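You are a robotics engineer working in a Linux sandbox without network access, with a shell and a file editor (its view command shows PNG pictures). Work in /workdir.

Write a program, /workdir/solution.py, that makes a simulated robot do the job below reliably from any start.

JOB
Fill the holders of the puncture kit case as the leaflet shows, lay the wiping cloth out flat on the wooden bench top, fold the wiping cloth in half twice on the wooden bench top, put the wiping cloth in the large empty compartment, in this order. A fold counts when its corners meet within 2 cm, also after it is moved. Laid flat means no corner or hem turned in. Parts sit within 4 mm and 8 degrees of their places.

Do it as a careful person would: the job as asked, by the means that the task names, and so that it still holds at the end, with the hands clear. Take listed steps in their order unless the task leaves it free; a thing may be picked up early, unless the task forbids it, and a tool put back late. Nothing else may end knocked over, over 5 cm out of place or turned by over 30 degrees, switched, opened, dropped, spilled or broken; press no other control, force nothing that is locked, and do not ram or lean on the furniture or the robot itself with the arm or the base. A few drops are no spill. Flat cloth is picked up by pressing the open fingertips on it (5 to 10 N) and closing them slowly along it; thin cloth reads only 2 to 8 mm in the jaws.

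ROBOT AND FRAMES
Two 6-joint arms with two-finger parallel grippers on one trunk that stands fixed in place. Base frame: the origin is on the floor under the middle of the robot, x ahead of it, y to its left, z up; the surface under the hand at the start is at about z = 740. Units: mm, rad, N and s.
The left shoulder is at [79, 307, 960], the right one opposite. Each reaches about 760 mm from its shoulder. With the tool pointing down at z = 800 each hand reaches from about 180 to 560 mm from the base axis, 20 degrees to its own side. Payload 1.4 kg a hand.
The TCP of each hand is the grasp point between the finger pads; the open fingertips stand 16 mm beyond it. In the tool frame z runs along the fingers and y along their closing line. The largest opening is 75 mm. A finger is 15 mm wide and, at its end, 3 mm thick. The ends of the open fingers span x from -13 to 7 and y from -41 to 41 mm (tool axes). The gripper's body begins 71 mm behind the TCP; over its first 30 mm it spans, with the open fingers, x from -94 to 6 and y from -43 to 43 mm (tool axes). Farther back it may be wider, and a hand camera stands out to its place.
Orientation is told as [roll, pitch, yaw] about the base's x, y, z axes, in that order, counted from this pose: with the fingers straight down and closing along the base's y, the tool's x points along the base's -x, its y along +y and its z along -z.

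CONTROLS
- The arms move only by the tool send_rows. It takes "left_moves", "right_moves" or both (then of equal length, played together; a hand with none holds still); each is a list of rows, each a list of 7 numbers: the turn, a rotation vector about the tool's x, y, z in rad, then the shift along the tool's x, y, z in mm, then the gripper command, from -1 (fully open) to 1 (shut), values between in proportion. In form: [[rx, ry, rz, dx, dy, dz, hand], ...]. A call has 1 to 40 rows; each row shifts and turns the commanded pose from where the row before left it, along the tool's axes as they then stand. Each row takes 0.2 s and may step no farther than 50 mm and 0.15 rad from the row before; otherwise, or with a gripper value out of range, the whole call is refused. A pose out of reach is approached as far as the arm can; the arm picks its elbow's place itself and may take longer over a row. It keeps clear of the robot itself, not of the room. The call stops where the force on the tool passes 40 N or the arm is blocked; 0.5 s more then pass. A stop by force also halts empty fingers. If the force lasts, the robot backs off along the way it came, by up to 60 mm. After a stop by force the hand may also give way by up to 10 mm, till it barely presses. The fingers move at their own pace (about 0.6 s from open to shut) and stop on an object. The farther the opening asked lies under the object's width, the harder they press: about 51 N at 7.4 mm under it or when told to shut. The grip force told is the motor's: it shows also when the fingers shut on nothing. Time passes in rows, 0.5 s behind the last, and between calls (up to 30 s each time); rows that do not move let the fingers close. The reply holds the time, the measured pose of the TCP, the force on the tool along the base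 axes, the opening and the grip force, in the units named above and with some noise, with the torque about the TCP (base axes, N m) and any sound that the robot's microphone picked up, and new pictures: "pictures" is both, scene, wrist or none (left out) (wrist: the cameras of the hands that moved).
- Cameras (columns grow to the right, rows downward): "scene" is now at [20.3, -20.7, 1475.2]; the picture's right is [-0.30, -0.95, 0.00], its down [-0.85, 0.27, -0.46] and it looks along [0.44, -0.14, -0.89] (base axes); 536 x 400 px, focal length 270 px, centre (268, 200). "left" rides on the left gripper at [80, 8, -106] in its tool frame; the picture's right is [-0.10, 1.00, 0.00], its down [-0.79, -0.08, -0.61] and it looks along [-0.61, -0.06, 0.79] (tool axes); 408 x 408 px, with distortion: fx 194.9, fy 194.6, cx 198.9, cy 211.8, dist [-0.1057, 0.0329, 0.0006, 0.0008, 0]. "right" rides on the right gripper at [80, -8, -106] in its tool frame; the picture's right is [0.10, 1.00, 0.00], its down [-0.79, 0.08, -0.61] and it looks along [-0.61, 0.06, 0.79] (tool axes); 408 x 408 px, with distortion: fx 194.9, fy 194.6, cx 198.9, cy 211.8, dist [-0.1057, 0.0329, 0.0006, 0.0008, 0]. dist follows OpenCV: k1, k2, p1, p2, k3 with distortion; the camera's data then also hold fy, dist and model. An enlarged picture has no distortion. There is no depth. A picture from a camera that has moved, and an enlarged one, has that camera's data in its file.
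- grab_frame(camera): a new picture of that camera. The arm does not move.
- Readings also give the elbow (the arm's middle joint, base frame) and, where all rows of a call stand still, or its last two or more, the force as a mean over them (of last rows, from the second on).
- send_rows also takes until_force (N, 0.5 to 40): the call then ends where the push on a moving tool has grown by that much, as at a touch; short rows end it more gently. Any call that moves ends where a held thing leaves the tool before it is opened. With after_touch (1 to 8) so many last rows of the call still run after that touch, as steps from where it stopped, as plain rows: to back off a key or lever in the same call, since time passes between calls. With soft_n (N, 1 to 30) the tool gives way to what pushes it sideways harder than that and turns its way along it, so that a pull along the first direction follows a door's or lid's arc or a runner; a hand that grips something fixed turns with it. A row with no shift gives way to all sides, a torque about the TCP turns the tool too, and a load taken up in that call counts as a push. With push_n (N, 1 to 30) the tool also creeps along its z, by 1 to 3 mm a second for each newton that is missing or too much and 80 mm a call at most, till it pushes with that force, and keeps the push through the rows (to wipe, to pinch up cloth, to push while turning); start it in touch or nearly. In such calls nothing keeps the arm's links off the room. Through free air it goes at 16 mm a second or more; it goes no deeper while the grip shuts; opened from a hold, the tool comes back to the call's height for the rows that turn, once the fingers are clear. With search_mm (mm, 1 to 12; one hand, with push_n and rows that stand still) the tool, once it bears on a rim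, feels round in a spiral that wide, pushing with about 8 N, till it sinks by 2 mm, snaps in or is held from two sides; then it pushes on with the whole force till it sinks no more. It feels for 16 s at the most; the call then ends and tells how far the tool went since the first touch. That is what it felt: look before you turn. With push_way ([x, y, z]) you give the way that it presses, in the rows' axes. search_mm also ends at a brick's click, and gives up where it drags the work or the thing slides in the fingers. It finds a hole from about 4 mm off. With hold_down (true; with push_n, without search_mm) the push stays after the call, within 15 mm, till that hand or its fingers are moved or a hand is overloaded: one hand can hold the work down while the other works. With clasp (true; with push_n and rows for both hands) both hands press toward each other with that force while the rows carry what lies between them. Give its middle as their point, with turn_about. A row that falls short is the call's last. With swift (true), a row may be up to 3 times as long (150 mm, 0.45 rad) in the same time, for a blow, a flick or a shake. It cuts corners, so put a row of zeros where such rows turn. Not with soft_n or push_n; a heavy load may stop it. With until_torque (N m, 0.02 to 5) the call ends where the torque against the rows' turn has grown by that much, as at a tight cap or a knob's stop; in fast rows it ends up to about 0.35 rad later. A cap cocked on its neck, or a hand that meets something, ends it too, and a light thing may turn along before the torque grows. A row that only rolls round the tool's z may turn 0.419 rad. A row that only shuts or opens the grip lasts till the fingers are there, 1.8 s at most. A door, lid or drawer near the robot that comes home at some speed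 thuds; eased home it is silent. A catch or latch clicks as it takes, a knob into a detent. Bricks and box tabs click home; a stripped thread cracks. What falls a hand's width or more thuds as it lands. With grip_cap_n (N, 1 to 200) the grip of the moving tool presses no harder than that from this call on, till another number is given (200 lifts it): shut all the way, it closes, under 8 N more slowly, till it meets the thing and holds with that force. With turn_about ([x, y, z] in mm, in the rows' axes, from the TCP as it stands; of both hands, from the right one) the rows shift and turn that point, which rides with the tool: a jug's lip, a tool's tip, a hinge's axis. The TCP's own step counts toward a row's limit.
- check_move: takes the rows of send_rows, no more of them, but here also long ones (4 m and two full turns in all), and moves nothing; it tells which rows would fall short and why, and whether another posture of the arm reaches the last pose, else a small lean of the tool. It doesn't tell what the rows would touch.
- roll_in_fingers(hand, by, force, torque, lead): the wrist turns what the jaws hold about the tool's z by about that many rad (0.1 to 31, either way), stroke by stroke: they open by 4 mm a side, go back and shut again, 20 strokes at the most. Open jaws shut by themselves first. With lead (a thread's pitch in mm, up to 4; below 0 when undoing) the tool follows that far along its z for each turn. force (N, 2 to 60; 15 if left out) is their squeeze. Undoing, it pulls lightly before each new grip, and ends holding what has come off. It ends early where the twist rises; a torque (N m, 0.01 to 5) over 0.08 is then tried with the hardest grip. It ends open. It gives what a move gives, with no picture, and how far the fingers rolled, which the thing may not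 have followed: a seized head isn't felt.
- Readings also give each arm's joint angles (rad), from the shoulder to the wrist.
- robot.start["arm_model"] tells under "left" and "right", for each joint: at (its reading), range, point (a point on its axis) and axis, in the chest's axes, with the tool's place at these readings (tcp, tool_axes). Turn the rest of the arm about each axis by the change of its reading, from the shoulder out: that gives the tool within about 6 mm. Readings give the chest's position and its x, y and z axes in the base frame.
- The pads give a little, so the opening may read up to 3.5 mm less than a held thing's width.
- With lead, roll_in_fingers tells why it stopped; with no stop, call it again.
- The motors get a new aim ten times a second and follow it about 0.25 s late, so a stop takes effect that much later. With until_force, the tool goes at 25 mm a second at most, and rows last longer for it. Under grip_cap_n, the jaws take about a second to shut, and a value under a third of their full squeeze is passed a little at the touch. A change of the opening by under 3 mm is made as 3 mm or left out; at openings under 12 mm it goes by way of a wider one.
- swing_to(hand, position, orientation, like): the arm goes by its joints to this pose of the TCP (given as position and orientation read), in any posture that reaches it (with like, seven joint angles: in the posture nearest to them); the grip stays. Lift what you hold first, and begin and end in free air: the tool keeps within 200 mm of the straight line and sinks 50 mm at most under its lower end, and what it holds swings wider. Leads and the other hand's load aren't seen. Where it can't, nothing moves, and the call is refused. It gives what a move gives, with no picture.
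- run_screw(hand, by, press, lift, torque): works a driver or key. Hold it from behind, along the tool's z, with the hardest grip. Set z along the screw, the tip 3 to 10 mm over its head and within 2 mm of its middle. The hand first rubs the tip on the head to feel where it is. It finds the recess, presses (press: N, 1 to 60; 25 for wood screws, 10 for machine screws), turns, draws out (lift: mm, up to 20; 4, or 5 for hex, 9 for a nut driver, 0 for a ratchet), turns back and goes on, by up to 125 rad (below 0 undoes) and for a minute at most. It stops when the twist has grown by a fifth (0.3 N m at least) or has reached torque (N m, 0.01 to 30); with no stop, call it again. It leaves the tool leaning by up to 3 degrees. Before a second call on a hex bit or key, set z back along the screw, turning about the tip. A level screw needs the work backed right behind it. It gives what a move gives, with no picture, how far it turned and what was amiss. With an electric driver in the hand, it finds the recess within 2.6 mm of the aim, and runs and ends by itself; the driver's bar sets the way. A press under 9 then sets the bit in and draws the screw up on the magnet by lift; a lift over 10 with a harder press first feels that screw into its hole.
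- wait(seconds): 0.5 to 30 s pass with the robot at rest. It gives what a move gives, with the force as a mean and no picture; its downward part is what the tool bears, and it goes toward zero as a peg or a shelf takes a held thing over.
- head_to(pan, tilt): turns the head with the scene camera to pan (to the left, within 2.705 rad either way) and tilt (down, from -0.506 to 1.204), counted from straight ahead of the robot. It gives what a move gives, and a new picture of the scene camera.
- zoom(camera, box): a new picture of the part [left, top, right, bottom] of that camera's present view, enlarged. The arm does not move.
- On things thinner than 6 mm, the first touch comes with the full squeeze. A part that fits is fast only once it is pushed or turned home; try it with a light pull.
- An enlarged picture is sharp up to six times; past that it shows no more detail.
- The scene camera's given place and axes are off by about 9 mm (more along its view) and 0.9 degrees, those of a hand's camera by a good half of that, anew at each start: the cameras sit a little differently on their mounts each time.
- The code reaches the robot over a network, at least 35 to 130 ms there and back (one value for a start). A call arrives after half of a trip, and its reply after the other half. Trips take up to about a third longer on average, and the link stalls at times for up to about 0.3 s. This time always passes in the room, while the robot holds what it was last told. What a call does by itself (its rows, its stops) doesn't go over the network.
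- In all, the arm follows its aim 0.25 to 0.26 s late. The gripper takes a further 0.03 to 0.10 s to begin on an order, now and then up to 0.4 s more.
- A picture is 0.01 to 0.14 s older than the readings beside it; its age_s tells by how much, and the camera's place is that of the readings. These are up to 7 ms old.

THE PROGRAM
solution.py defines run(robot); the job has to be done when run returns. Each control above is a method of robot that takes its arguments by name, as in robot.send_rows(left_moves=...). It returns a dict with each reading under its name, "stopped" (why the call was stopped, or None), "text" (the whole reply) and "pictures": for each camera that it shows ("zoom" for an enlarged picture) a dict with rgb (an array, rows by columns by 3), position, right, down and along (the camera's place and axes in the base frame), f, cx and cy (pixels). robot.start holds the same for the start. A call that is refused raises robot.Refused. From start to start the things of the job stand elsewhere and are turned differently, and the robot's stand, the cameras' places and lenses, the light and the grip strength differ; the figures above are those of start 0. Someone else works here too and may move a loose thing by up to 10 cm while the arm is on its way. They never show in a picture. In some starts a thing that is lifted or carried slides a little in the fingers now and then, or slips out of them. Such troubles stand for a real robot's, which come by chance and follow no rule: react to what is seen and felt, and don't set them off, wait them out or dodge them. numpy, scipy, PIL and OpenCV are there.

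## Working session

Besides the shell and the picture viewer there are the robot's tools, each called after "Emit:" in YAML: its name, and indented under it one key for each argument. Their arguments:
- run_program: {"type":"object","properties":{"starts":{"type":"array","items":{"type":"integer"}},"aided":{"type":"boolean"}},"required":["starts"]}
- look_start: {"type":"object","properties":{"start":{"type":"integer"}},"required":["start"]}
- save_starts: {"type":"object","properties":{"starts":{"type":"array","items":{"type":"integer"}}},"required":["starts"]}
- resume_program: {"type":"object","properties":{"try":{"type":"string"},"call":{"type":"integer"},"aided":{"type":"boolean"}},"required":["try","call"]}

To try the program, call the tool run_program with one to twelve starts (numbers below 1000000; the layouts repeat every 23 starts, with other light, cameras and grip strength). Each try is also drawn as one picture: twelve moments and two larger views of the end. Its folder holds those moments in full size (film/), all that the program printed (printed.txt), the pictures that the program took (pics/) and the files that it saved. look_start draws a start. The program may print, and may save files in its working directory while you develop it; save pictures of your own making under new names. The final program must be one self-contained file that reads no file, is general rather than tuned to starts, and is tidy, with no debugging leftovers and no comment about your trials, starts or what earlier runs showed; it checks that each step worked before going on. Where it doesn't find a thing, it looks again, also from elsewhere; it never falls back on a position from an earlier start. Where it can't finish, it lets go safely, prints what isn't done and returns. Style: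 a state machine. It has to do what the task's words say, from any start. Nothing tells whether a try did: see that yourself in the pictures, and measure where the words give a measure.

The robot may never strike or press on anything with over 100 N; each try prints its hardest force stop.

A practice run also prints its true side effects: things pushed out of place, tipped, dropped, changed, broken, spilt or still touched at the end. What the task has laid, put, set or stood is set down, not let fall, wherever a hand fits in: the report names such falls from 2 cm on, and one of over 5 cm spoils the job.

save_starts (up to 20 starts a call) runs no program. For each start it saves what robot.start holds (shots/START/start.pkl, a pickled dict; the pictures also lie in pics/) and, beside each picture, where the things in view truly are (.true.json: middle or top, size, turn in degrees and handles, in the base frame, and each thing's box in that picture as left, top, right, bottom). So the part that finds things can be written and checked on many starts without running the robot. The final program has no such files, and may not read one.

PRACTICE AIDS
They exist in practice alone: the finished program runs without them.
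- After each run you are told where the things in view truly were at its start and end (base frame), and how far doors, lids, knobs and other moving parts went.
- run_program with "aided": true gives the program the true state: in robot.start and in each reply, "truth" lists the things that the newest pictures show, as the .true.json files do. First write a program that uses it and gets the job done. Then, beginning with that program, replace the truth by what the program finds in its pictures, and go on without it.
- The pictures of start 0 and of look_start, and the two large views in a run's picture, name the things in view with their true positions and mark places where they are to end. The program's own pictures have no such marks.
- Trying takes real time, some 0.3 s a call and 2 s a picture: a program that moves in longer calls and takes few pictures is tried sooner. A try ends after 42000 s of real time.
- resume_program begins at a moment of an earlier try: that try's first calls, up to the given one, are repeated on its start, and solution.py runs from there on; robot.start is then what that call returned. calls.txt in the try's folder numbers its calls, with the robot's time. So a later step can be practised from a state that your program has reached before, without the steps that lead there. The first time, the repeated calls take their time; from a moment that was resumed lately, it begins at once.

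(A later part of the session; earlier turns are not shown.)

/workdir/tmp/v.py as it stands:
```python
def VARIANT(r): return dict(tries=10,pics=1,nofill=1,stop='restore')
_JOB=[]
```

```bash
cd /workdir && cat src/87_clothwork.py
```

```text
class ClothWork:
    """Spreads, folds and stows the cloth, on the free strip of bench beside the parts board."""

    def __init__(self, rig, board):
        self.rig, self.hands, self.board = rig, ClothHands(rig), board
        self.y = min(0.0, apply(board, rectangle(BOARD_HALF))[:, 1].min() - CLOTH_SIDE / 2 - 35)
        self.lays = self.stretches = self.strokes = self.sense = 0

    def point(self, x, aside, height):
        return np.array([x, self.y + aside, BENCH_Z + height])

    def look(self):
        self.rig.park(*HANDS)
        for pan, tilt in HEAD_POSES:
            covered = spot_cloth(self.rig.turn_head(pan, tilt))
            if covered is not None:
                cloth = ClothMap(self.rig.zoom_on(covered[::5], 75), covered.mean(0))
                if cloth.area > 8000:
                    trace_cloth(cloth)
                    return cloth
        raise Setback("the cloth was not found")

    def off_board(self, points):
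        """How far points are from the parts board."""
        return outside(self.board, BOARD_HALF, points).min()

    # Spreading

    def spread(self):
        """One step toward a flat cloth; True once it is flat."""
        cloth = self.look()
        if cloth.unevenness < V.get("even", 1.25) + 0.08 * max(self.lays - 1, 0) and self.off_board(cloth.outline) > 0:
            return True
        opened = cloth.area / CLOTH_SIDE ** 2
        hems = sorted((hem for hem in cloth.hems() if hem.flaws < 4.5),
                      key=lambda hem: hem.flaws + (0.15 + 0.4 * self.sense) * hem.outward[0] + 1.5 * hem.outward[1] ** 4)[:3]
        trace("hems", [(round(h.flaws, 1), round(h.outward[0], 1)) for h in hems])
        if not (self._drag(cloth) or opened < 0.9 and self._fetch(cloth) or opened > 0.66 and self._stretch(cloth)
                or opened > 0.75 and self._smooth(cloth)
                or any(self._lay(cloth, hem, 19 if hem.flaws < 1.4 else 45) for hem in hems)):
            self._pull(cloth)
        return False

    def _fetch(self, cloth):
        """Draw the cloth toward the robot by the middle of its near side."""
        side = cloth.side_facing(-EX)
        start = at_height(cloth.hold_near(side.middle, side.outward, 24, 20), BENCH_Z)
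        return start[0] > 340 and self.hands.stroke(cloth, np.linspace(start, self.point(265, -20, 0), 6))

    def _stretch(self, cloth):
        """Draw the left and the right side apart where a pleat between them is deepest; False if there is none."""
        left, right = cloth.side_facing(EY).points[::-1], cloth.side_facing(-EY).points
        options = []
        for shares in ((0.88, 0.88), (0.55, 0.88), (0.88, 0.55), (0.5, 0.5), (0.12, 0.12)):
            a, b = (at_height(cloth.hold_near(side[int(share * len(side))], EX, 0, 20), BENCH_Z)
                    for side, share in zip((left, right), shares))
            lack = np.hypot(CLOTH_SIDE - 40, CLOTH_SIDE * (shares[0] - shares[1])) - np.linalg.norm(a - b)
            leftward = np.clip(self.y + 110 - a[1], 0, lack)
            options.append((lack, [a, a + unit(a - b) * (leftward + 6)], [b, b + unit(b - a) * (lack - leftward + 6)]))
        trace("CLOTH stretch", [int(p[0]) for p in options])
        self.stretches += 1
        return self.stretches < 6 and any(self.hands.stroke(cloth, *paths) for lack, *paths
                                          in sorted(options, key=itemgetter(0), reverse=True) if 12 < lack < 100)

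    def _smooth(self, cloth):
        """Draw the cloth away from its most uneven side, which then trails flat."""
        def roughness(k):
            before, side, after = (cloth.sides[(k + step) % 4] for step in (-1, 0, 1))
            drawn_in = CLOTH_SIDE - min(before.length, after.length)
            return side.sag + drawn_in + 10 * self.sense * side.outward[0] - 6 * side.turns.sum()

        side = cloth.sides[max(range(4), key=roughness) - 2]
        way = side.outward * min(75, self.off_board(side.points + side.outward * 75) + 70)
        start = side.middle - side.outward * 35
        trace("CLOTH smooth", way)
        self.strokes += 1
        return self.strokes < 4 and self.hands.stroke(cloth, [start, start + way])

    def _drag(self, cloth):
        """Slide the heap sideways past the board by its near right corner, so that the near hem trails straight behind it."""
        inner = cloth.points[(cloth.depth[cloth.mask] > 24) & (outside(self.board, BOARD_HALF, cloth.points) > 30)]
        beyond = apply(self.board, rectangle(BOARD_HALF))[:, 0].max() + 75
        if not len(inner) or cloth.outline[:, 1].max() < self.y + 175 or cloth.outline[:, 0].min() < beyond - 150:
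            return False
        start = at_height(inner[(inner @ level(-0.7 * np.pi)).argmax()], BENCH_Z)
        path = np.linspace(start, self.point(min(start[0], 580), -135, 0), 9)
        path[2:, 0] = np.maximum(path[2:, 0], min(beyond, start[0] + 80))
        return start[1] > path[-1, 1] + 30 and self.hands.stroke(cloth, path, sight=70)

    def _pull(self, cloth):
        """Drag the cloth by one corner, so that a hem trails straight behind it."""
        way, self.sense, self.strokes = level(-0.75 * np.pi), 0, 0
        for corner in sorted(cloth.corners, key=lambda k: -cloth.outline[k] @ way - 25 * min(cloth.turns[k], 1.4)):
            tip = cloth.outline[corner]
            outward = unit(tip - cloth.points[np.linalg.norm(cloth.points - tip, axis=1) < 45].mean(0))
            place = cloth.hold_near(tip, outward, V.get("deep0", 24))
            place[2] += (BOARD_TOP - BENCH_Z) * (self.off_board(place) < 12)
            plans = []
            for hand in HANDS:
                trail = self._trailing(hand, place)
                grips = self.hands.plan({hand: place}, outward, 1.2, trail)
                if grips:
                    plans.append((grips[hand].cost + trail[-1][0][hand][1] / 100, grips, trail))
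            if plans:
                _, grips, trail = min(plans, key=itemgetter(0))
                self.hands.pinch(cloth, grips)
                self.hands.carry(trail)
                self.hands.let_go(-EY, smooth=V.get("smooth0", True))
                return
        raise Setback("no corner of the cloth is within reach")

    def _trailing(self, hand, start):
        """Stations that draw the cloth out behind a corner; where there is no run-up, it is first lifted back."""
        goal = self.point(370, -125, 0)
        goal[1] = max(goal[1], ARM_BASE[hand][1] - 540)
        high = V.get('high', 45)
        path = [start + (goal - start) * 0.15 + EZ * high, start + (goal - start) * 0.5 + EZ * high, goal + EZ * 20, goal + EZ * 8]
        if np.linalg.norm(goal - start) < 200:
            path[:1] = [goal + [40, 100, 200], goal + [60, 270, 280], goal + [40, 200, 120]]
        return [({hand: point}, 0.0) for point in path]

    def _lay(self, cloth, hem, inset):
        """Hang the cloth up by the ends of a hem and draw it out over the bench, if the hands can do that."""
        places, skews, span = {}, [], min(len(hem.points) + 20, CLOTH_SIDE)
        for hand in HANDS:
            corner, skew = hem.end_for(hand)
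            outward = rot(EZ * skew) @ hem.outward
            places[hand] = cloth.hold_near(corner + rot(EZ * skew) @ unit(hem.middle - corner) * inset, outward, V.get("deep1", 32), 19)
            span -= abs(np.cross(places[hand] - corner, outward)[2]) + 2
            skews.append(skew)
        sense, apart = np.sign(hem.outward[0]), places["left"] - places["right"]
        trace("CLOTH lay", skews, span, np.linalg.norm(apart), hem.flaws)
        stations = self._draping(places, np.cross(unit(apart), EZ) * sense,
                                 CLOTH_SIDE - 42, self.point(400 + 120 * sense, 0, 0), EX * sense,
                                 np.linalg.norm(apart) - span, 60, ((18, 24), (0, 6)))
        if self.off_board(list(places.values())) < 30 or np.linalg.norm(places["left"] - places["right"]) < 120:
            return False
        grips = self.hands.plan(places, hem.outward, 0.0, [stations[2], stations[-2]], skews)
        if grips:
            self.lays, self.stretches, self.strokes, self.sense = self.lays + 1, 3, 0, sense
            self.hands.pinch(cloth, grips)
            self._drape(stations)
            self.hands.let_go(EX * sense, smooth=V.get("smooth1", True))
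        return bool(grips)

    @staticmethod
    def _draping(places, facing, length, end, onward, slack=2, slide=55, ending=((0, 8),)):
        """Stations that hang so long a cloth up from some places, turn it to face onward, and draw it out to an end."""
        start, turn = np.mean(list(places.values()), 0), wrap(heading(onward) - heading(facing))
        top = end - onward * (length + slide) + EZ * (length + 30)
        rising = [(start + EZ * length * 0.5, 0), (at_height((2 * start + top) / 3, top[2]), turn / 3), (top, turn)]
        slope = [(-length * rest - slide * lag, length * rest + 8) for rest, lag in ((1, 0.85), (0.85, 0.4), (0.5, 0.15), (0.15, 0))]
        sinking = [(end + onward * ahead + EZ * height, turn) for ahead, height in (*slope, *ending)]
        offsets = {hand: place - start - unit(place - start) * slack / 2 for hand, place in places.items()}
        return [({hand: middle + rot(EZ * turned) @ offset for hand, offset in offsets.items()}, turned)
                for middle, turned in rising + sinking]

    def _drape(self, stations):
        self.hands.carry(stations[:3])
        self.rig.robot.wait(seconds=1.0)
        trace_hang(self.rig)
        self.hands.carry(stations[3:])

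    # Folding

    def fold_once(self):
        """Lift the cloth by the line that halves it, so that its halves hang together, and lay it down crease first."""
        cloth, length = self.look(), CLOTH_SIDE / 2 - 18
        right, left = cloth.box.reshape(2, 2, 3).mean(1)
        along = unit(left - right)
        places, facing = {"left": left - along * 15, "right": right + along * 15 + np.cross(along, EZ) * V.get("e", 0)}, np.cross(EZ, along)
        stations = self._draping(places, facing, length, self.point(378, -20, 0), -EX)
        stations[-4:] = [(*station, EX * lean * V.get("sway1", 0.9)) for station, lean in zip(stations[-4:], (0.3, 0.7, 1, 1))]
        self.hands.pinch(cloth, self.hands.plan(places, facing, 0.0, stations[2::5]), 180)
        self._drape(stations)
        tc(self.rig, "laid")
        self.hands.let_go(-EX, 20, hands=["left"])
        self.rig.park("left")
        places, turn, _ = stations[-1]
        self.hands.carry([({"right": at_height(places["right"], BENCH_Z + 5)}, turn, -EX * V.get("tab", 0.25))])
        self.hands.let_go(0 * EX, 16)

    def fold_twice(self):
        """Take one end of the crease, where both layers are joined, and swing it round onto the other end."""
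        cloth, hand = self.look(), "right"
        right, left = cloth.box[[0, 3]]
        along = unit(left - right)
        inward = np.cross(along, EZ)
        start, end = right + along * 22 + inward * 20, left - along * V.get("short", 13) + inward * V.get("in2", 9) + EZ * 10
        start, end = [start, end] + self.hands.take_edge(cloth, hand, start, inward, self._swinging(hand, start, end)[3::3])
        self.hands.carry(self._swinging(hand, start, end)[:6], 80)
        self.rig.robot.wait(seconds=0.5)
        trace_wide(self.rig, hand)
        shift = cloth.shift_in(self.rig.look(hand), left, 55)
        self.hands.carry(self._swinging(hand, start, end + (0 if shift is None else shift))[6:], 60)
        tc(self.rig, "laid")
        self.hands.let_go(-inward, 20)

    @staticmethod
    def _swinging(hand, start, end):
        """Stations on a half circle that leans over the cloth's open side, so that the free corners trail into place."""
        stations = []
        for turn, rise, slack, sway in ((0, 0.26, 0, 0), (0.17, 0.6, 8, 0), (0.8, 0.84, 14, 0), (1.57, 0.84, 15, 0), (2.1, 0.77, 13, 0.2),
                                        (2.53, 0.6, 9, 0.4), (2.83, 0.4, 5, 0.6), (3.02, 0.2, 2, 0.8), (3.1, 0.1, 0, 0.9), (np.pi, 0.02, 0, 0.9)):
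            outward = level(heading(start - end) + turn)
            way = (outward * np.cos(rise) + EZ * np.sin(rise)) * (np.linalg.norm(end - start) / 2 - slack)
            stations.append(({hand: (start + end) / 2 + way}, turn, outward * rise + np.cross(outward, EZ) * sway))
        return stations

    def stow(self):
        """Draw the folded cloth by its closed corner over the case's wall and along the compartment's diagonal."""
        cloth, hand = self.look(), "right"
        crease = cloth.side_facing(-EY)
        held = cloth.box[0] - crease.outward * V.get("deep3", 24) + crease.along * V.get("along3", 24)
        case = self.rig.calibration.case()
        middle, way = apply(case, [COMPARTMENT_X, 0, CASE_FLOOR]), unit(case[:3, 0] - case[:3, 1] * np.sign(case[1, 1]))
        stations = self._towing(hand, held, unit(crease.outward - crease.along), middle + way * V.get("end3", 76), way)
        self.hands.take_edge(cloth, hand, held, -crease.outward, stations[::3])
        self.hands.carry(stations, 80)
        self.hands.let_go(0 * way, 30)

    @staticmethod
    def _towing(hand, start, facing, end, way):
        """Stations on a curve that ends along a way; the hand turns just as the trailing cloth does, so it is not twisted."""
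        gate = end - way * 200
        bend = gate - way * 110
        path = [(1 - t) ** 2 * start + 2 * t * (1 - t) * bend + t ** 2 * gate for t in np.linspace(0, 1, 61)]
        path += list(np.linspace(gate, end, 61)[1:])
        tail, turns = start - facing * 125, []
        for point in path:
            tail = point - unit(point - tail) * 125
            turns.append(wrap(heading(point - tail) - heading(facing)))
        heights = np.interp(range(len(path)), (0, 40, 60, 100, 120), (12, 25, 50, 45, 8))
        return [({hand: point + EZ * height}, turn) for point, height, turn in zip(path, heights, turns)][10::10]
```

```bash
cd /workdir && cat src/90_machine.py src/50_cloth.py; cat dev/j.sh; ls dev
```

```text
class Job:
    """The state machine. A state is a method that does a step, checks it and gives the next state."""
    PATIENCE = 12  # setbacks that a state may have
    STEPS = ("filling the holders", "laying the cloth flat", "the first fold", "the second fold", "stowing the cloth")

    def __init__(self, robot):
        self.rig = Rig(robot)
        self.bench = Bench(self.rig)
        self.filler = Filler(self.rig, self.bench)
        self.cloth = self.home = None
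        self.uncalibrated = list(HANDS)
        self.done = 0  # of the steps
        self.visits, self.setbacks = Counter(), Counter()

    def run(self, state=None):
        state = state or self.find_case
        while state is not None:
            trace_state(self, state)
            self.visits[state.__name__] += 1
            try:
                state = state()
            except (Setback, self.rig.robot.Refused) as setback:
                trace("SETBACK", setback)
                state = self.recover(state)

    def recover(self, state):
        """Put down what is held; gives the state to go on with, or None once this one has failed too often."""
        self.setbacks[state.__name__] += 1
        for _ in range(3):
            try:
                self.filler.put_back()
                if self.cloth:
                    self.cloth.hands.set_down(self.cloth.point(370, -100, 0))
                break
            except (Setback, self.rig.robot.Refused) as setback:
                trace("SETBACK again", setback)
        if self.setbacks[state.__name__] > self.PATIENCE:
            return None
        return {self.calibrate: self.find_case, self.pick: self.survey, self.place: self.survey,
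                self.fold_once: self.spread, self.fold_twice: None, self.stow: None}.get(state, state)

    # The states

    def find_case(self):
        self.rig.park(*HANDS)
        self.bench.find_case()
        self.bench.sight_case("scene", self.bench.view_holders())
        return self.calibrate

    def calibrate(self):
        while self.uncalibrated:
            self.bench.calibrate(self.uncalibrated[0])
            self.rig.park(self.uncalibrated.pop(0))
        return self.survey

    def survey(self):
        self.filler.survey()
        if not self.filler.choose():
            self.done = 1
            return self.make_room
        lack = 265 - apply(self.rig.calibration.case(), [[RING_X, y, 0] for y, _ in RINGS])[:, 0].min()
        if lack > 35:
            self._slide(self.rig.calibration.case()[:3, 3] + EX * lack)
            return self.survey
        return self.pick

    def _slide(self, goal):
        if self.home is None:
            self.home = self.rig.calibration.case()[:3, 3]
        self.bench.slide_case(goal)

    def pick(self):
        self.filler.pick()
        return self.place

    def place(self):
        self.filler.place()
        return self.survey

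    def make_room(self):
        self.cloth = ClothWork(self.rig, self.filler.layout.board)
        self._slide([400, self.cloth.y - 380 - 150 * abs(self.rig.calibration.case()[1, 0])])
        return self.spread

    def spread(self):
        if self.cloth.spread():
            self.done = 2
            return self.fold_once
        return self.spread if self.visits["spread"] < V.get("tries", 30) else None

    def fold_once(self):
        self.cloth.fold_once()
        return self.fold_twice

    def fold_twice(self):
        self.cloth.fold_twice()
        return self.stow

    def stow(self):
        self.cloth.stow()
        return self.restore

    def restore(self):
        self.bench.slide_case(self.home)
        self.rig.park(*HANDS)
        trace_end(self)


# ----------------------------------------------------------------------------- the cloth

CLOTH_SIDE = 276.0


def cloth_mask(rgb, seen, pitch, least=0.19):
    """The red cloth with its white stripes and its sheen, in a top view."""
    redness, warmth = hues(rgb)
    red = morph((redness > least + 0.8 * np.maximum(warmth, 0.1)) & seen, cv2.MORPH_OPEN, 1)
    if not red.any():
        return red
    red &= rgb[..., 0] > 0.3 * np.median(rgb[red, 0])
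    sheen = (redness > 0.08 + 1.1 * np.abs(warmth)) & (rgb[..., 0] > 0.8 * np.median(rgb[red, 0]))
    red |= sheen & seen & morph(red, cv2.MORPH_DILATE, 16 / pitch)
    return ndimage.binary_fill_holes(morph(red, cv2.MORPH_CLOSE, 9 / pitch))


def spot_cloth(view):
    """The points of the bench that the cloth covers in a wide view, or None."""
    pitch = 4.0
    grid = level_grid((500, -100), 720, pitch, BENCH_Z)
    pixels = view.project(grid)
    seen = view.shows(pixels) & (np.abs(grid[..., 0] - 500) < 400)
    mask = morph(cloth_mask(sample(view.rgb, pixels), seen, pitch, 0.09), cv2.MORPH_CLOSE, 16 / pitch)
    mask = largest(morph(mask, cv2.MORPH_OPEN, 24 / pitch))
    return grid[mask] if mask.sum() * pitch ** 2 > 6000 else None


class Hem:
    """The stretch of the cloth's outline from one corner to another, anticlockwise."""

    def __init__(self, cloth, first, last):
        count = len(cloth.outline)
        self.points = cloth.outline[(first + np.arange((last - first) % count + 1)) % count]
        self.ends = self.points[[0, -1]]
        self.middle = self.ends.mean(0)
        self.length = np.linalg.norm(self.ends[1] - self.ends[0])
        self.along = unit(self.ends[1] - self.ends[0])
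        self.outward = np.cross(self.along, EZ)
        self.sag = np.abs((self.points - self.middle) @ self.outward).max()
        self.corners, self.turns, self.cloth = (first, last), cloth.turns[[first, last]], cloth

    @cached_property
    def flaws(self):
        """About zero for a whole, straight hem between sharp corners."""
        return (abs(self.length - CLOTH_SIDE + 4) / 30 + self.sag / 20 + 6 * self.slant
                + np.maximum(1.35 - self.turns, 0).sum() * 1.5)

    @property
    def slant(self):
        """How far the stripes beside it are from running along or across it, as they do at a true hem."""
        points, grain = self.cloth.grain
        beside = (points - self.middle) @ self.outward > -55
        return abs(np.angle(grain[beside].sum() * np.exp(-4j * heading(self.along)))) / 4

    @property
    def line(self):
        """The straight line through its middle stretch, as (a, b, c) with a x + b y + c = 0."""
        parts = np.array_split(self.points, 8)
        first, last = (at_height(np.concatenate(part).mean(0), 1) for part in (parts[1:4], parts[4:7]))
        return np.cross(first, last)

    def end_for(self, hand):
        """The corner on a hand's side, and how far the hem is askew there."""
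        sense = 1 if self.along[1] * SIDE[hand] < 0 else -1
        points = self.points[::sense][:46]
        return points[0], wrap(heading(sense * (points[-1] - points[len(points) // 6])) - heading(self.along))


class ClothMap:
    """The cloth as seen from above, on a grid of millimetres."""

    def __init__(self, view, centre, half=300, z=BENCH_Z + 2):
        self.view = view
        self.grid = level_grid(np.round(centre[:2]), half, 1.0, z)
        pixels = view.project(self.grid)
        self.seen = view.shows(pixels)
        self.rgb = sample(view.smooth, pixels)
        self.red = cloth_mask(self.rgb, self.seen, 1.0)
        self.mask = largest(self.red)
        self.points = self.grid[self.mask]
        self.area = len(self.points)

    @cached_property
    def outline(self):
        """Points a millimetre apart, anticlockwise."""
        cells = cv2.findContours(self.mask.astype(np.uint8), cv2.RETR_EXTERNAL, cv2.CHAIN_APPROX_NONE)[0][0][:, 0]
        ring = ndimage.gaussian_filter1d(self.grid[cells[:, 1], cells[:, 0]], 1.5, axis=0, mode="wrap")
        run = np.r_[0, np.cumsum(np.linalg.norm(np.diff(ring, axis=0), axis=1))]
        return np.stack([np.interp(np.arange(run[-1]), run, ring[:, k]) for k in range(3)], 1)

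    @cached_property
    def turns(self):
        ahead = np.roll(self.outline, -22, axis=0) - self.outline
        return wrap(heading(ahead.T) - heading(np.roll(ahead, 22, axis=0).T))

    @cached_property
    def corners(self):
        """Places along the outline where it turns sharply."""
        highest = ndimage.maximum_filter1d(self.turns, 51, mode="wrap")
        return np.nonzero((self.turns == highest) & (self.turns > 0.5))[0]

    @cached_property
    def depth(self):
        """How far each cell lies inside the outline; negative outside."""
        return ndimage.distance_transform_edt(self.mask) - ndimage.distance_transform_edt(~self.mask)

    @cached_property
    def grain(self):
        """Points inside the cloth, and the edges of its stripes there as complex numbers of four times their angle."""
        inside = self.depth > 6
        slopes = np.gradient(ndimage.gaussian_filter(self.rgb[..., 1] / (self.rgb[..., 0] + 1), 1.5))
        slope = (slopes[0] + 1j * slopes[1])[inside]
        return self.grid[inside], np.abs(slope) ** 2 * np.exp(4j * np.angle(slope))

    def depth_at(self, points):
        return sample(self.depth.astype(np.float32), (points - self.grid[0, 0])[..., 1::-1])

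    def hold_near(self, point, outward, depth, around=16):
        """The nearest place for a fingertip that has so much cloth ahead of it and some on all sides."""
        near = self.points[np.linalg.norm(self.points - point, axis=1) < depth + 50]
        lack = np.maximum(around - self.depth_at(near), 0) + np.maximum(-self.depth_at(near + outward * depth), 0)
        return near[(np.linalg.norm(near - point, axis=1) + 5 * lack).argmin()]

    def hems(self):
        return [Hem(self, first, last) for first in self.corners for last in self.corners if first != last]

    @cached_property
    def sides(self):
        """The four sides of a roughly rectangular outline."""
        yaw = np.radians(cv2.minAreaRect(self.outline[:, :2].astype(np.float32))[2])
        tips = [(self.outline @ (rot(EZ * (yaw + np.pi * (0.25 + k / 2))) @ EX)).argmax() for k in range(5)]
        return [Hem(self, first, last) for first, last in zip(tips, tips[1:])]

    def side_facing(self, direction):
        return max(self.sides, key=lambda side: side.outward @ direction)

    @property
    def unevenness(self):
        """Under one where the cloth lies flat with no corner or hem turned in."""
        return max((1 - self.area / CLOTH_SIDE ** 2) / 0.045,
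                   *((CLOTH_SIDE - side.length) / 18 for side in self.sides),
                   *(side.sag / 9 for side in self.sides),
                   *((1.5 - side.turns[0]) / 0.42 for side in self.sides))

    @cached_property
    def box(self):
        """Where the lines of the sides meet: near right, far right, far left and near left."""
        first = self.sides.index(self.side_facing(-EX))
        lines = [side.line for side in (self.sides * 3)[first:first + 5]]
        return np.array([at_height(point / point[2], self.grid[0, 0, 2]) for point in map(np.cross, lines, lines[1:])])

    def shift_in(self, view, point, radius):
        """How far a point appears shifted in another view, judged by the outline around it; None if that is not there."""
        local = ClothMap(view, point, radius + 15, self.grid[0, 0, 2])
        edge = (local.red ^ morph(local.red, cv2.MORPH_ERODE, 1)) & ndimage.binary_erosion(local.seen, iterations=6)
        edge = local.grid[edge & (np.linalg.norm(local.grid - point, axis=-1) < radius)]
        if len(edge) < 20:
            return None
        edge = edge[::len(edge) // 200 + 1]
        shifts = level_grid((0, 0), 20, 2.0, 0.0).reshape(-1, 3)
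        misses = np.minimum(np.abs(self.depth_at(edge[None] - shifts[:, None]) - 1), 5.0).mean(1)
        fit = np.r_[shifts[(misses + 0.05 * np.linalg.norm(shifts, axis=1)).argmin(), :2], 0, 0]
        modes = np.array(np.broadcast_arrays(EX, EY, np.cross(EZ, edge - point), edge - point))
        prior = np.diag(np.array([5, 5, 0.02, 0.03]) ** -2.0) * len(edge) / 4
        for _ in range(8):
            moved = edge - np.tensordot(fit, modes, 1)
            errors = self.depth_at(moved) - 1
            inward = sum(np.outer(self.depth_at(moved + 6 * e) - self.depth_at(moved - 6 * e), e) / 12 for e in (EX, EY))
            slopes, weights = (modes * inward).sum(-1), 1 / (1 + (errors / 2) ** 2)
            fit += np.linalg.solve(slopes * weights @ slopes.T + prior, slopes * weights @ errors - prior @ fit)
        trace("shift_in", fit * [1, 1, 57, 100], np.median(np.abs(errors)))
        return at_height(fit, 0) if np.median(np.abs(errors)) < 2.5 + 250 / radius else None
#!/bin/bash
# j.sh "variant dict args" [job pkl [experiment.py]]  : debug build of the whole job
cd /workdir; echo "def VARIANT(r): return dict($1)" > tmp/v.py
echo "_JOB=[]" >> tmp/v.py; for f in $2; do echo "_JOB.append('$(base64 -w0 $f)')" >> tmp/v.py; done
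dev/build.sh tmp/v.py dev/e11.py $3
armfit.py
armfit2.py
armfit3.py
arms.py
ba.py
base0.py
build.sh
c.sh
casefit.py
corners.py
debug.py
deck.py
e1.py
e10.py
e11.py
e2.py
e3.py
e4.py
e5.py
e6.py
e7.py
e8.py
e9.py
embed.py
f.py
f.sh
fake.py
fing.py
fits.py
j.sh
jo.py
k.py
k0.py
l.sh
lib.py
m.sh
mont.py
montage.py
off.py
p.sh
p1.py
p2.py
p3.py
p4.py
p5.py
p6.py
p7.py
shape.py
st.py
sub.py
t.py
tops.py
x.py
y.py
```

```bash
cd /workdir && cat src/70_rig.py src/80_job.py; cat dev/e11.py dev/build.sh dev/debug.py dev/k.py
```

```text
# ----------------------------------------------------------------------------- the robot

GIVE = 2.0  # mm that a hand yields to a newton


class Setback(Exception):
    """A step did not come out as it should."""


def other(hand):
    return "right" if hand == "left" else "left"


class Rig:
    """The robot's controls in terms of true poses."""

    def __init__(self, robot):
        self.robot = robot
        self.last = robot.start
        self.aim = {hand: self.reading(hand) for hand in HANDS}
        self.astray = dict.fromkeys(HANDS, False)
        self.jaws = {hand: min(self.width(hand), 75.0) for hand in HANDS}
        self.whole = {camera: View(self._frame(camera)) for camera in ("scene", *HANDS)}
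        self.calibration = Calibration({hand: inverse(self.reading(hand)) @ self.whole[hand].told for hand in HANDS})

    # Readings

    def reading(self, hand):
        turn = Rotation.from_euler("xyz", self.last[hand + "_orientation"]).as_matrix()
        return pose(turn @ DOWN, self.last[hand + "_position"])

    def at(self, hand):
        return self.calibration.tool(hand, self.reading(hand))

    def aimed(self, hand):
        return self.calibration.tool(hand, self.aim[hand])

    def width(self, hand):
        return self.last[hand + "_grip_width"]

    def force(self, hand):
        return np.array(self.last[hand + "_wrist_force"])

    def margin(self, hand, T, room=0.0):
        """The joints' margin at a pose, and so many mm farther from the shoulder."""
        reading = self.calibration.reading_for(hand, T)
        beyond = shifted(reading, rot(EZ * bearing(hand, T[:3, 3])) @ EX * room)
        return min(reach_margin(hand, reading), reach_margin(hand, beyond))

    # Pictures

    def _frame(self, camera):
        return self.robot.grab_frame(camera=camera)["pictures"][camera]

    def _view(self, camera, picture):
        view = View(picture)
        view.pose = self.calibration.camera(camera, view.told)
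        if camera == "scene":
            view.hide([DECK] + [solid for hand in HANDS for solid in self._arm_solids(hand)])
        else:
            tool = view.pose @ inverse(self.calibration.mount(camera))
            view.hide([apply(tool, s) for s in finger_solids(self.width(camera)) + [PALM]],
                      int(1 + 1.5 * view.scale_at(tool[:3, 3])))
        return view

    def _arm_solids(self, hand):
        frames = link_frames(hand, joints(hand, self.reading(hand)))
        ball = 55 * np.r_[circle(1, 0, 8), circle(0.7, 0.7, 8), circle(0.7, -0.7, 8)]
        tool = self.at(hand)
        spine = [f[:3, 3] for f in frames[1:5]] + [apply(tool, [-44, 0, -110])]
        camera = apply(tool, self.calibration.mount(hand)[:3, 3])
        return ([np.r_[ball + a, ball + b] for a, b in zip(spine, spine[1:])]
                + [apply(tool, s) for s in finger_solids(self.width(hand)) + [PALM]]
                + [np.r_[ball * 0.35 + camera, ball * 0.35 + spine[-1]]])

    def look(self, camera):
        self.whole[camera] = self._view(camera, self._frame(camera))
        return self.whole[camera]

    def turn_head(self, pan, tilt):
        self.robot.head_to(pan=float(pan), tilt=float(tilt))
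        return self.look("scene")

    def zoom(self, camera, box):
        picture = self.robot.zoom(camera=camera, box=[int(round(b)) for b in box])["pictures"]["zoom"]
        return self._view(camera, picture)

    def zoom_on(self, points, margin, camera="scene"):
        """An enlarged picture of some points and so many mm around them."""
        view = copy(self.whole[camera])
        told = view.told if camera == "scene" else self.reading(camera) @ self.calibration.mounts[camera]
        view.pose = self.calibration.camera(camera, told)
        ring = circle(margin, 0, 8) @ view.pose[:3, :3].T
        pixels = view.project(np.reshape(points, (-1, 1, 3)) + ring).reshape(-1, 2)
        low = np.clip(pixels.min(0), 0, view.size - 30)
        return self.zoom(camera, np.r_[low, np.clip(pixels.max(0), low + 30, view.size)])

    # Moves

    def _rows(self, hand, start, end, count):
        turn = rotvec(start[:3, :3].T @ end[:3, :3]) / count
        shift = start[:3, :3].T @ (end[:3, 3] - start[:3, 3]) / count
        return [[*turn, *(rot(-turn * k) @ shift), 1 - self.jaws[hand] / 37.5] for k in range(count)]

    def send(self, rows, loaded=False, **options):
        """Play rows for one or both hands; gives why they were stopped, or None.

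        The commanded poses are kept track of, and set right by the readings unless a load
        holds the hands off them.
        """
        for first in range(0, max(map(len, rows.values())), 40):
            batch = {hand: [[float(x) for x in row] for row in own[first:first + 40]]
                     for hand, own in rows.items()}
            self.last = self.robot.send_rows(**{h + "_moves": r for h, r in batch.items()}, **options)
            stopped = self.last["stopped"] or next(
                (f"{key}: {why}" for key, why in self.last.items() if "out of reach" in key), None)
            for hand, own in batch.items():
                for row in own:
                    self.aim[hand] = stepped(self.aim[hand], row[:6])
                lag = step_between(self.aim[hand], self.reading(hand))
                trace("lag", hand, lag * [57, 57, 57, 1, 1, 1], self.force(hand), list(options), stopped, level=2)
                self.astray[hand] = np.linalg.norm(lag[3:]) > 7 or np.linalg.norm(lag[:3]) > 0.04
                if stopped or "push_n" in options:
                    self.aim[hand] = self.reading(hand)
                    if not stopped:
                        way = np.array(options["push_way"]) * GIVE * options["push_n"]
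                        self.aim[hand] = stepped(self.aim[hand], np.r_[0, 0, 0, way])
                elif not loaded:
                    self.aim[hand] = stepped(self.aim[hand], lag * (1.0 if self.astray[hand] else 0.25))
            if stopped:
                break
        return stopped

    def move(self, paths, speed=150.0, rest=0, **options):
        """Take hands through equally long lists of poses, at so many mm a second."""
        aims = {hand: [self.aim[hand]] + [self.calibration.reading_for(hand, T) for T in path]
                for hand, path in paths.items()}
        rows = {hand: [] for hand in paths}
        for k in range(len(next(iter(paths.values())))):
            steps = np.array([step_between(a[k], a[k + 1]) for a in aims.values()])
            count = int(np.ceil(max(np.linalg.norm(steps[:, 3:], axis=1).max() / (0.2 * speed),
                                    np.linalg.norm(steps[:, :3], axis=1).max() / 0.145, 1)))
            for hand, a in aims.items():
                rows[hand] += self._rows(hand, a[k], a[k + 1], count)
        for hand in rows:
            rows[hand] += self.still(hand, rest)
        return self.send(rows, **options)

    def go(self, paths, speed=150.0, rest=0, loaded=False):
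        """As move, for a way that has to be free."""
        stopped = self.move(paths, speed, rest, loaded=loaded)
        if not stopped and not loaded and any(self.astray[hand] for hand in paths):
            stopped = self.move({hand: path[-1:] for hand, path in paths.items()}, speed, rest)
        if stopped:
            raise Setback(f"a move was stopped: {stopped}")

    def ease(self, hand, target, tolerance, step=50.0):
        """Work the soft arm onto a nearby pose, correcting its aim by the readings.

        It sinks by a step at most at a time, and only while it is about over the pose.
        """
        for _ in range(16):
            over = self.above(hand, target, max(self.at(hand)[2, 3] - target[2, 3], 0))
            goal = self.calibration.reading_for(hand, shifted(target, EX * (over - target)[0, 3]))
            now = self.reading(hand)
            turn, way = step_between(now, goal)[:3], goal[:3, 3] - now[:3, 3]
            aside = np.linalg.norm(np.r_[way[:2], turn * [25, 25, 50]])
            trace("ease", way, aside, level=2)
            if aside < tolerance and abs(way[2]) < 0.8 + tolerance:
                return
            way[2] = max(way[2], -step * min(tolerance / aside, 1) ** 2)
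            count = int(np.linalg.norm(np.r_[way / 10, turn / 0.1])) + 1
            aim = shifted(stepped(self.aim[hand], np.r_[turn, 0, 0, 0]), way)
            stopped = self.send({hand: self._rows(hand, self.aim[hand], aim, count) + self.still(hand, 1)}, loaded=True)
            if stopped or np.linalg.norm(self.aim[hand][:3, 3] - self.reading(hand)[:3, 3]) > 10:
                return

    def still(self, hand, count):
        return [[0.0] * 6 + [1 - self.jaws[hand] / 37.5]] * count

    def set_jaws(self, hand, opening, rows=1, **options):
        """Bring the fingers to an opening, evenly over so many rows."""
        widths = np.linspace(min(self.width(hand), 75.0), opening, rows + 1)[1:]
        self.jaws[hand] = opening
        return self.send({hand: [[0.0] * 6 + [min(1 - w / 37.5, 1.0)] for w in widths]}, **options)

    def work_jaws(self, opening, targets, **options):
        """Open or shut the fingers slowly while the hands go to poses."""
        for _ in range(4):
            starts = {hand: min(self.width(hand), 75.0) for hand in targets}
            count = max(3, *(int(abs(opening - start) / 4.5) for start in starts.values()))
            rows = {}
            for hand, target in targets.items():
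                self.jaws[hand] = opening
                steps = self._rows(hand, self.aim[hand], self.calibration.reading_for(hand, target), count)
                widths = np.linspace(starts[hand], opening, count + 1)[1:]
                rows[hand] = [step[:6] + [1 - width / 37.5] for step, width in zip(steps, widths)]
            if not self.send(rows, loaded=True, **options):
                break

    def route(self, hand, target, height, start=None):
        """Poses that lead up to a height, across it by the joints, and down to a target."""
        start = self.at(hand) if start is None else start
        ends = [self.raised(hand, T, height) for T in (start, target)]
        first, last = (joints(hand, self.leaned(hand, self.off_deck(hand, T), 0.05)) for T in ends)
        path = [start, self.off_deck(hand, start, self.width(hand), 10.0), ends[0]]
        for q in np.linspace(first, last, int(np.abs(last - first).max() / 0.5) + 2):
            T = link_frames(hand, q)[-1]
            T[2, 3] = max(T[2, 3], min(ends[0][2, 3], ends[1][2, 3]))
            path.append(self.leaned(hand, self.off_deck(hand, T), 0.03))
        path += [ends[1], target]
        return [T for before, T in zip(path, path[1:-1])
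                if min(np.abs(T - before).max(), np.abs(T - target).max()) > 3] + [target]

    def off_deck(self, hand, T, opening=75.0, room=15.0):
        """T moved ahead until the hand keeps that far from the deck."""
        reading = self.calibration.reading_for(hand, T)
        ahead = next(x for x in range(0, 900, 3) if deck_margin(shifted(reading, EX * x), opening) >= room)
        return shifted(T, EX * ahead)

    def above(self, hand, T, rise):
        """The pose so many mm over T, or a little ahead of that where the deck is in the way."""
        return self.off_deck(hand, shifted(T, EZ * rise), max(self.jaws[hand], self.width(hand)), min(5 + rise / 2, 12))

    def leaned(self, hand, T, margin=0.12):
        """T leaning outward as far as the arm's joints need for that margin."""
        across = rot(EZ * bearing(hand, T[:3, 3])) @ EY
        for lean in np.arange(0, 0.65, 0.1):
            leaning = pose(rot(-across * lean) @ T[:3, :3], T[:3, 3])
            if joint_margin(hand, self.calibration.reading_for(hand, leaning)) > margin:
                return leaning
        return T

    def raised(self, hand, T, height):
        """T lifted to a height, as the arm can take it there."""
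        if T[2, 3] >= height:
            return T
        margin = min(0.12, joint_margin(hand, self.calibration.reading_for(hand, T)))
        leaning = self.leaned(hand, self.above(hand, T, height - T[2, 3]), margin)
        return self.above(hand, pose(leaning[:3, :3], T[:3, 3]), height - T[2, 3])

    def travel(self, hand, target, height=870.0, speed=200.0, rest=0):
        self.go({hand: self.route(hand, target, height)}, speed, rest)

    def park(self, *hands):
        for hand in hands:
            if np.linalg.norm(self.at(hand)[:3, 3] - PARKED[hand][:3, 3]) > 50:
                self.travel(hand, PARKED[hand], 900.0, 240.0)


# ----------------------------------------------------------------------------- the job

HEAD_POSES = ((0.0, 1.1), (-0.4, 1.0), (0.4, 1.0))


class Bench:
    """Finds the case with the scene camera and calibrates the arms on it."""

    def __init__(self, rig):
        self.rig, self.calibration = rig, rig.calibration

    def find_case(self):
        """Search the bench for the case and measure its pose anew."""
        for pan, tilt in HEAD_POSES:
            rough = spot_case(self.rig.turn_head(pan, tilt))
            if rough is None:
                continue
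            view = self.rig.zoom_on(apply(rough, CASE_SHELL), 25)
            fits = [fit_case(view, stepped(rough, [0, 0, flip, 0, 0, 0]), (20, 12, 8, 6)) for flip in (0, np.pi)]
            T, info, share = fit_case_widely(view, max(fits, key=lambda fit: fit[2])[0], 0.01)
            trace("find_case", [f[2] for f in fits], share)
            if share > 0.3:
                self.calibration.move_case(T)
                if self.calibration.see_case("scene", view, T, info):
                    return
        raise Setback("the case was not found")

    def check_case(self):
        """Make sure that the case is where it was, or find it."""
        if self.sight_case("scene", self.rig.zoom_on(apply(self.calibration.case(), CASE_SHELL), 25), 0.005) is None:
            self.find_case()

    def view_holders(self):
        return self.rig.zoom_on(apply(self.calibration.case(), [-95, 0, 0]), 120)

    def sight_case(self, camera, view, turn=0.02, least=0.26):
        """Fit the case in a view and learn from it; gives its pose there, or None."""
        T, info, share = fit_case_widely(view, self.calibration.case(), turn)
        ok = share > least and self.calibration.see_case(camera, view, T, info)
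        trace("sight", camera, share, self.calibration.surprise, step_between(self.calibration.case(), T) * [57, 57, 57, 1, 1, 1])
        return T if ok else None

    def calibrate(self, hand):
        """Look at the case from poses spread over the hand's work space."""
        rig, views, learnt = self.rig, [], 0
        rig.jaws[hand] = 75.0
        for target in self._viewpoints(hand):
            rig.travel(hand, target, 850.0, 240.0, rest=1)
            views.append(rig.look(hand))
            learnt += self.sight_case(hand, views[-1], 0.08, 0.5) is not None
        tips = find_fingertips(views, self.calibration.mounts[hand], rig.width(hand))
        trace("mount before", self.calibration.state[Calibration.ARM[hand]][12:18])
        if learnt < 4 or tips is None or not self.calibration.see_fingertips(hand, views[0], tips, rig.width(hand)):
            raise Setback(f"the {hand} arm could not be calibrated")
        trace("mount after", self.calibration.state[Calibration.ARM[hand]], self.calibration.surprise)

    def _viewpoints(self, hand, x=SLOT_X):
        holders = apply(self.calibration.case(), [x, 0, 0])
        toward = bearing(hand, holders)
        wishes = [(0.0, 0.0, 930, 30), (0.9, 0.0, 880, 60), (1.5, 0.3, 860, 20), (0.3, 0.45, 870, 150),
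                  (0.0, -0.2, 850, -40), (-0.7, 0.1, 870, 110), (-1.4, 0.25, 870, 40)]
        for roll, tilt, z, back in wishes:
            for retreat in np.arange(0, 1.01, 0.05):
                yaw = toward + roll * (1 - 0.8 * retreat)
                point = holders - rot(EZ * yaw) @ EX * back - rot(EZ * toward) @ EX * 300 * retreat
                T = tool_pose([max(point[0], 270), point[1], z], yaw, tilt + 0.5 * retreat, toward)
                if reach_margin(hand, T) > 0.05:
                    yield T
                    break

    def slide_case(self, goal):
        """Push the case over the bench by a side wall, until its middle is at a place."""
        rig, hand = self.rig, "right"
        for _ in range(4):
            case = self.calibration.case()
            way = at_height(goal, BENCH_Z) - case[:3, 3]
            if np.linalg.norm(way) < 20:
                return
            grip = self._wall_grip(hand, case, way)
            rig.jaws[hand] = 18.0
            rig.travel(hand, shifted(grip, EZ * 45), 850.0, rest=1)
            seen = self.sight_case(hand, rig.look(hand))
            if seen is None:
                self.refind_case(hand)
                continue
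            grip = seen @ inverse(case) @ grip
            rig.go({hand: [grip]}, 70)
            rig.set_jaws(hand, 0.0, grip_cap_n=200)
            start = rig.at(hand)
            rig.move({hand: [shifted(grip, way + unit(way) * 8)]}, 80, loaded=True)
            trace("slid", rig.width(hand), rig.force(hand))
            moved = rig.at(hand)[:3, 3] - start[:3, 3]
            rig.work_jaws(18.0, {hand: rig.at(hand)})
            self.calibration.move_case(shifted(case, moved))
            self.refind_case(hand)
        raise Setback("the case did not slide into place")

    def _wall_grip(self, hand, case, way):
        yaw = heading(case[:3, 0] * np.sign(case[0, 0]))
        for tilt in np.arange(0.0, 0.72, 0.06):
            for side in (-1, 1):
                grip = tool_pose(apply(case, [-22, 98 * side, 23]), yaw, tilt)
                if min(self.rig.margin(hand, shifted(grip, d), 15) for d in (EZ * 45, way)) > 0.12:
                    return grip
        raise Setback("the case is out of reach")

    def refind_case(self, hand):
        """Measure the case's pose from above with a hand, or else search for it."""
        self.rig.travel(hand, next(self._viewpoints(hand, 0)), 850.0, rest=1)
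        if self.sight_case(hand, self.rig.look(hand), 0.06) is None:
            self.rig.park(*HANDS)
            self.check_case()
def run(robot):
    import io,base64
    V.update(VARIANT(robot));trace('V',V);robot=Spy(robot)
    try:
        if robot.start['clock']>1:
            def ld(b):
                u=_U(io.BytesIO(base64.b64decode(b)));u.robot=robot;return u.load()
            job,n,d=min(map(ld,_JOB),key=lambda j:abs(j[2]['clock']-robot.start['clock'])+np.abs(np.subtract(j[0].rig.last['right_position'],robot.start['right_position'])).sum()*5);_DBG.update(d);assert abs(d['clock']-robot.start['clock'])<5,'stale';job.rig.last=robot.wait(seconds=0.5)
            if 'main' in globals(): main(job)
            else: job.run(getattr(job,V.get('state',n)))
        else:
            job=Job(robot)
            if V.get('nofill'): Filler.choose=lambda s:False
            job.run()
    except SystemExit: pass
    except Exception as e:
        import traceback;print('CRASH',repr(e),[(f.name,f.lineno) for f in traceback.extract_tb(e.__traceback__)])
    finally:
        print(' '*2500)
#!/bin/bash
# usage: build.sh [experiment.py]  (debug build)
cd /workdir; cat src/*.py dev/debug.py $@ > solution.py; python3 -m py_compile solution.py

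import pickle, time, json
np.set_printoptions(precision=2, suppress=True, linewidth=200, legacy='1.25')
_T0 = time.time()
_DBG = {'n': 0, 'clock': 0, 'truth': None, 'pics': 0}
def trace(*a, level=1):
    print(('  ~' if level == 2 else '') + '[%d %.0fs]' % (_DBG['n'], _DBG['clock']), *[round(float(x), 2) if isinstance(x, (float, np.floating)) else x for x in a])
def dump(name, obj):
    pickle.dump(obj, open('%04d_%s.pkl' % (_DBG['n'], name), 'wb'))
def snap(name, rgb):
    cv2.imwrite('%04d_%s.jpg' % (_DBG['n'], name), np.ascontiguousarray(np.clip(rgb, 0, 255).astype(np.uint8)[..., ::-1]))
def thing(n):
    return [t for t in _DBG['truth'] or [] if t['name'] == n]
def true_cloth(tag=''):
    c = thing('wiping cloth')
    if c:
        trace('TRUE cloth', tag, np.array(c[0]['own_corners']).astype(int).tolist(), c[0]['lies_open'], c[0]['top_z'], {k: v for k, v in c[0].items() if k not in ('name', 'centre', 'corners', 'own_corners', 'lies_open', 'top_z')} or '')
        return np.array(c[0]['own_corners'])
class Spy:
    def __init__(s, robot):
        s._r = robot; s.start = robot.start; s.Refused = robot.Refused; _DBG['truth'] = robot.start.get('truth')
    def __getattr__(s, k):
        f = getattr(s._r, k)
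        def g(**a):
            r = f(**a); _DBG['n'] += 1; _DBG['clock'] = r.get('clock', _DBG['clock'])
            if r.get('truth'):
                new = {t['name'] for t in r['truth']}
                _DBG['truth'] = r['truth'] + [t for t in _DBG['truth'] or [] if t['name'] not in new]
            odd = {q: str(v)[:200] for q, v in r.items() if not (q.startswith(('left_', 'right_', 'chest', 'head pan')) or 'joints allow' in q or 'so far' in q or q in ('text', 'clock', 'truth', 'pictures', 'arm_model') or v is None)}
            if odd and k not in ('check_move', 'zoom', 'grab_frame', 'head_to'): trace('NOTE', k, odd.get('stopped', odd))
            return r
        return g
V={}
def _tc():
    c=thing('wiping cloth')
    return apply(_DBG.get('off',np.eye(4)),c[0]['own_corners']) if c else None
def true_near(p):
    k=_tc()
    return '' if k is None else (k-p)[np.linalg.norm(k-p,axis=1).argmin()].astype(int)
def trace_cloth(m):
    k=_tc();c=thing('wiping cloth')
    trace('CLOTH',m.area//1000,'u',round(m.unevenness,1),'' if k is None else '%.2f top %d '%(c[0]['lies_open'],c[0]['top_z']-740)+('|'.join('%d %d %d'%tuple(p) for p in k-[0,0,740]) if m.area>66000 else ''))
    if V.get('fold') and k is not None and m.area<60000: trace('CLOTH',gaps(k))
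    snap('top',m.rgb[::-1,::-1][110:-110,110:-110])
    v=m.view;dump('v',(v.rgb.astype(np.uint8),v.pose,v.focal,v.centre,c,_DBG.get('off')))
def trace_map(m,p):
    im=m.rgb.copy();q=(p-m.grid[0,0]).astype(int);cv2.circle(im,(int(q[1]),int(q[0])),3,(0,255,0),1);snap('map',im[::-1,::-1])
def trace_hand(rig,h):
    if V.get('mid') and rig.jaws[h]>35:
        v=rig.look(h);k=_tc();t=apply(rig.at(h),TIPS);dump('press',(v.rgb.astype(np.uint8),v.pose,v.focal,v.centre,k,t));trace('CLOTH mid',h[0],(t-k.mean(0))@unit(k[0]+k[1]-k[2]-k[3]))
    if V.get('pics'): snap('hand',rig.zoom(h,[120,140,280,300]).rgb)
def trace_hang(rig):
    if _tc() is None: return
    rig.robot.grab_frame(camera='right')
    if V.get('pics'):
        for h in HANDS:
            if rig.jaws[h]==0: snap('hand',rig.zoom(h,[100,40,300,240]).rgb)
    if V.get('hangpic') and not V.get('fold'):
        k=_tc();snap('hang',rig.zoom_on(k[np.argsort(k[:,2])[:2]]+[0,0,30],60).rgb)
    if V.get('fold'): trace('CLOTH hang',gaps(_tc()))
    trace('HELD',[(h,rig.width(h),true_near(apply(rig.at(h),TIPS)).tolist()) for h in HANDS if rig.jaws[h]==0])
def trace_fit(tag,v,kind,T):
    dump(tag,(v.rgb.astype(np.uint8),v.pose,v.focal,v.centre,v.clear>0,kind.name,T))
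def trace_case(v,T):
    dump('case',(v.rgb.astype(np.uint8),v.pose,v.focal,v.centre,v.clear>0,T))
def true_part(kind,k):
    c=thing('puncture kit case')
    if not c: return ''
    C=pose(rot(EZ*np.radians(c[0]['yaw']+90)),[*c[0]['centre'][:2],740])
    return min([(np.round(apply(inverse(C),t['centre'])-kind.seats[k][:3,3],0).astype(int).tolist(),t['tilt'],int(t['yaw']-c[0]['yaw'])) for t in thing(kind.name)],key=lambda a:np.linalg.norm(a[0]),default='')
def trace_seat(f,tag,case,target):
    if not V.get('seat'): return
    rig,h=f.rig,f.grasp.hand;k,n=f.holder;T=rig.at(h)@f.grasp.hold;keep=f.part.pose;f.part.pose=T
    v=rig.zoom_on(apply(T,k.corners),45,h);C=f._see_case(v,case);f.part.pose=keep
    s=k.seats[n][:3,3];trace('PH',k.name[-3:],tag,'read',np.round(apply(inverse(case),T[:3,3])-s,1),'cam',np.round(apply(inverse(C),T[:3,3])-s,1),'true',true_part(k,n)[:2])
class _P(pickle.Pickler):
    def persistent_id(s,o):
        if isinstance(o,Spy): return 'robot'
        if any(o is k for k in KINDS): return 'K%d'%[k is o for k in KINDS].index(True)
        if isinstance(o,type) and globals().get(o.__name__) is o and o.__name__ not in('Counter','cKDTree','Rotation'): return 'C'+o.__name__
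        if isinstance(o,np.ndarray) and o.size>50000: return 'big'
class _U(pickle.Unpickler):
    def persistent_load(s,i): return s.robot if i=='robot' else None if i=='big' else KINDS[int(i[1:])] if i[0]=='K' else globals()[i[1:]]
def trace_state(job,state):
    n=state.__name__;V['fold']=n in('fold_once','fold_twice','stow','restore','check_fold','check_folds','verify','inspect')
    if n not in('pick','place'):
        trace('STATE',n)
        _P(open('%04d_j%s.pkl'%(_DBG['n'],n),'wb')).dump((job,n,{k:v for k,v in _DBG.items()}))
    if n=='make_room' and thing('puncture kit case'):
        t=thing('puncture kit case')[0];_DBG['off']=job.rig.calibration.case()@inverse(pose(rot(EZ*np.radians(t['yaw']+90)),[*t['centre'][:2],740]))
    if n==V.get('stop'):
        if n=='restore': job.rig.park(*HANDS);trace_end(job)
        else: job.cloth.look()
        raise SystemExit
def trace_end(job):
    rig=job.rig;C=rig.calibration.case();c=apply(C,[95,0,0]);rig.turn_head(heading(c),1.0);m=ClothMap(rig.zoom_on(c,150),c,z=752);trace_cloth(m)
    if thing('puncture kit case'):
        rig.look('scene');trace('END',[true_part(k,i) for k in KINDS for i in range(len(k.seats))])
def tc(rig,tag,cam='right'):
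    if _tc() is None: return
    rig.robot.grab_frame(camera=cam);trace('CLOTH',tag,gaps(_tc()))
def gaps(k):
    D=np.linalg.norm(k[:,None]-k,axis=2)
    if D.max()<150: return 'gap %d '%D.max()+'|'.join('%d %d %d'%tuple(p) for p in np.round(k-[*k.mean(0)[:2],740]))
    o=np.argsort(k[:,1]);return 'pairs '+'|'.join('%d %d %d'%tuple(np.round(np.diff(p,axis=0)[0])) for p in (k[np.sort(o[:2])],k[np.sort(o[2:])]))
def trace_wide(rig,h):
    if V.get('pics'): snap('hand',rig.look(h).rgb)
# compact cloth log
import sys,re
for d in sys.argv[1:]:
    out=[];last=None
    for l in open(d+'/printed.txt'):
        m=re.match(r'\[(\d+) \d+s\] (.*)',l.strip())
        if l.startswith('CRASH'): out.append(l[:300])
        if not m: continue
        n,t=m.groups()
        if t.startswith('SETBACK'): out.append(n+' !'+t[8:70])
        elif t.startswith('STATE') and t[6:] in('fold_once','fold_twice','stow'): out.append('\n  @'+n+t[5:])
        elif t.startswith('stroke'): out.append('S'+t[7]+'/'.join(t.split()[2:4]))
        elif t.startswith('pinch') and not 1.6<float(t.split()[-1])<3: out.append('w'+t.split()[-1])
        elif t.startswith('CLOTH'):
            t=t[6:];m=re.match(r'(\d+) u (\S+)',t)
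            if m:
                if (m[1],m[2])!=last: out.append('[%s %sk u%s]'%(n,m[1],m[2]) if int(m[1])>60 else '[%s %sk]'%(n,m[1]))
                last=m[1],m[2]
            elif t.startswith('lay '): out.append('L')
            elif t.startswith(('hang','laid','gripped','smooth','stretch')): pass
            else: out.append(t)
    print(d.split('start')[1]+':',' '.join(out))
```

```bash
cd /workdir && dev/j.sh "tries=10,pics=1,nofill=1,mid=1,e=3,short=19,stop='restore'" && echo ok
```

```text
ok
```

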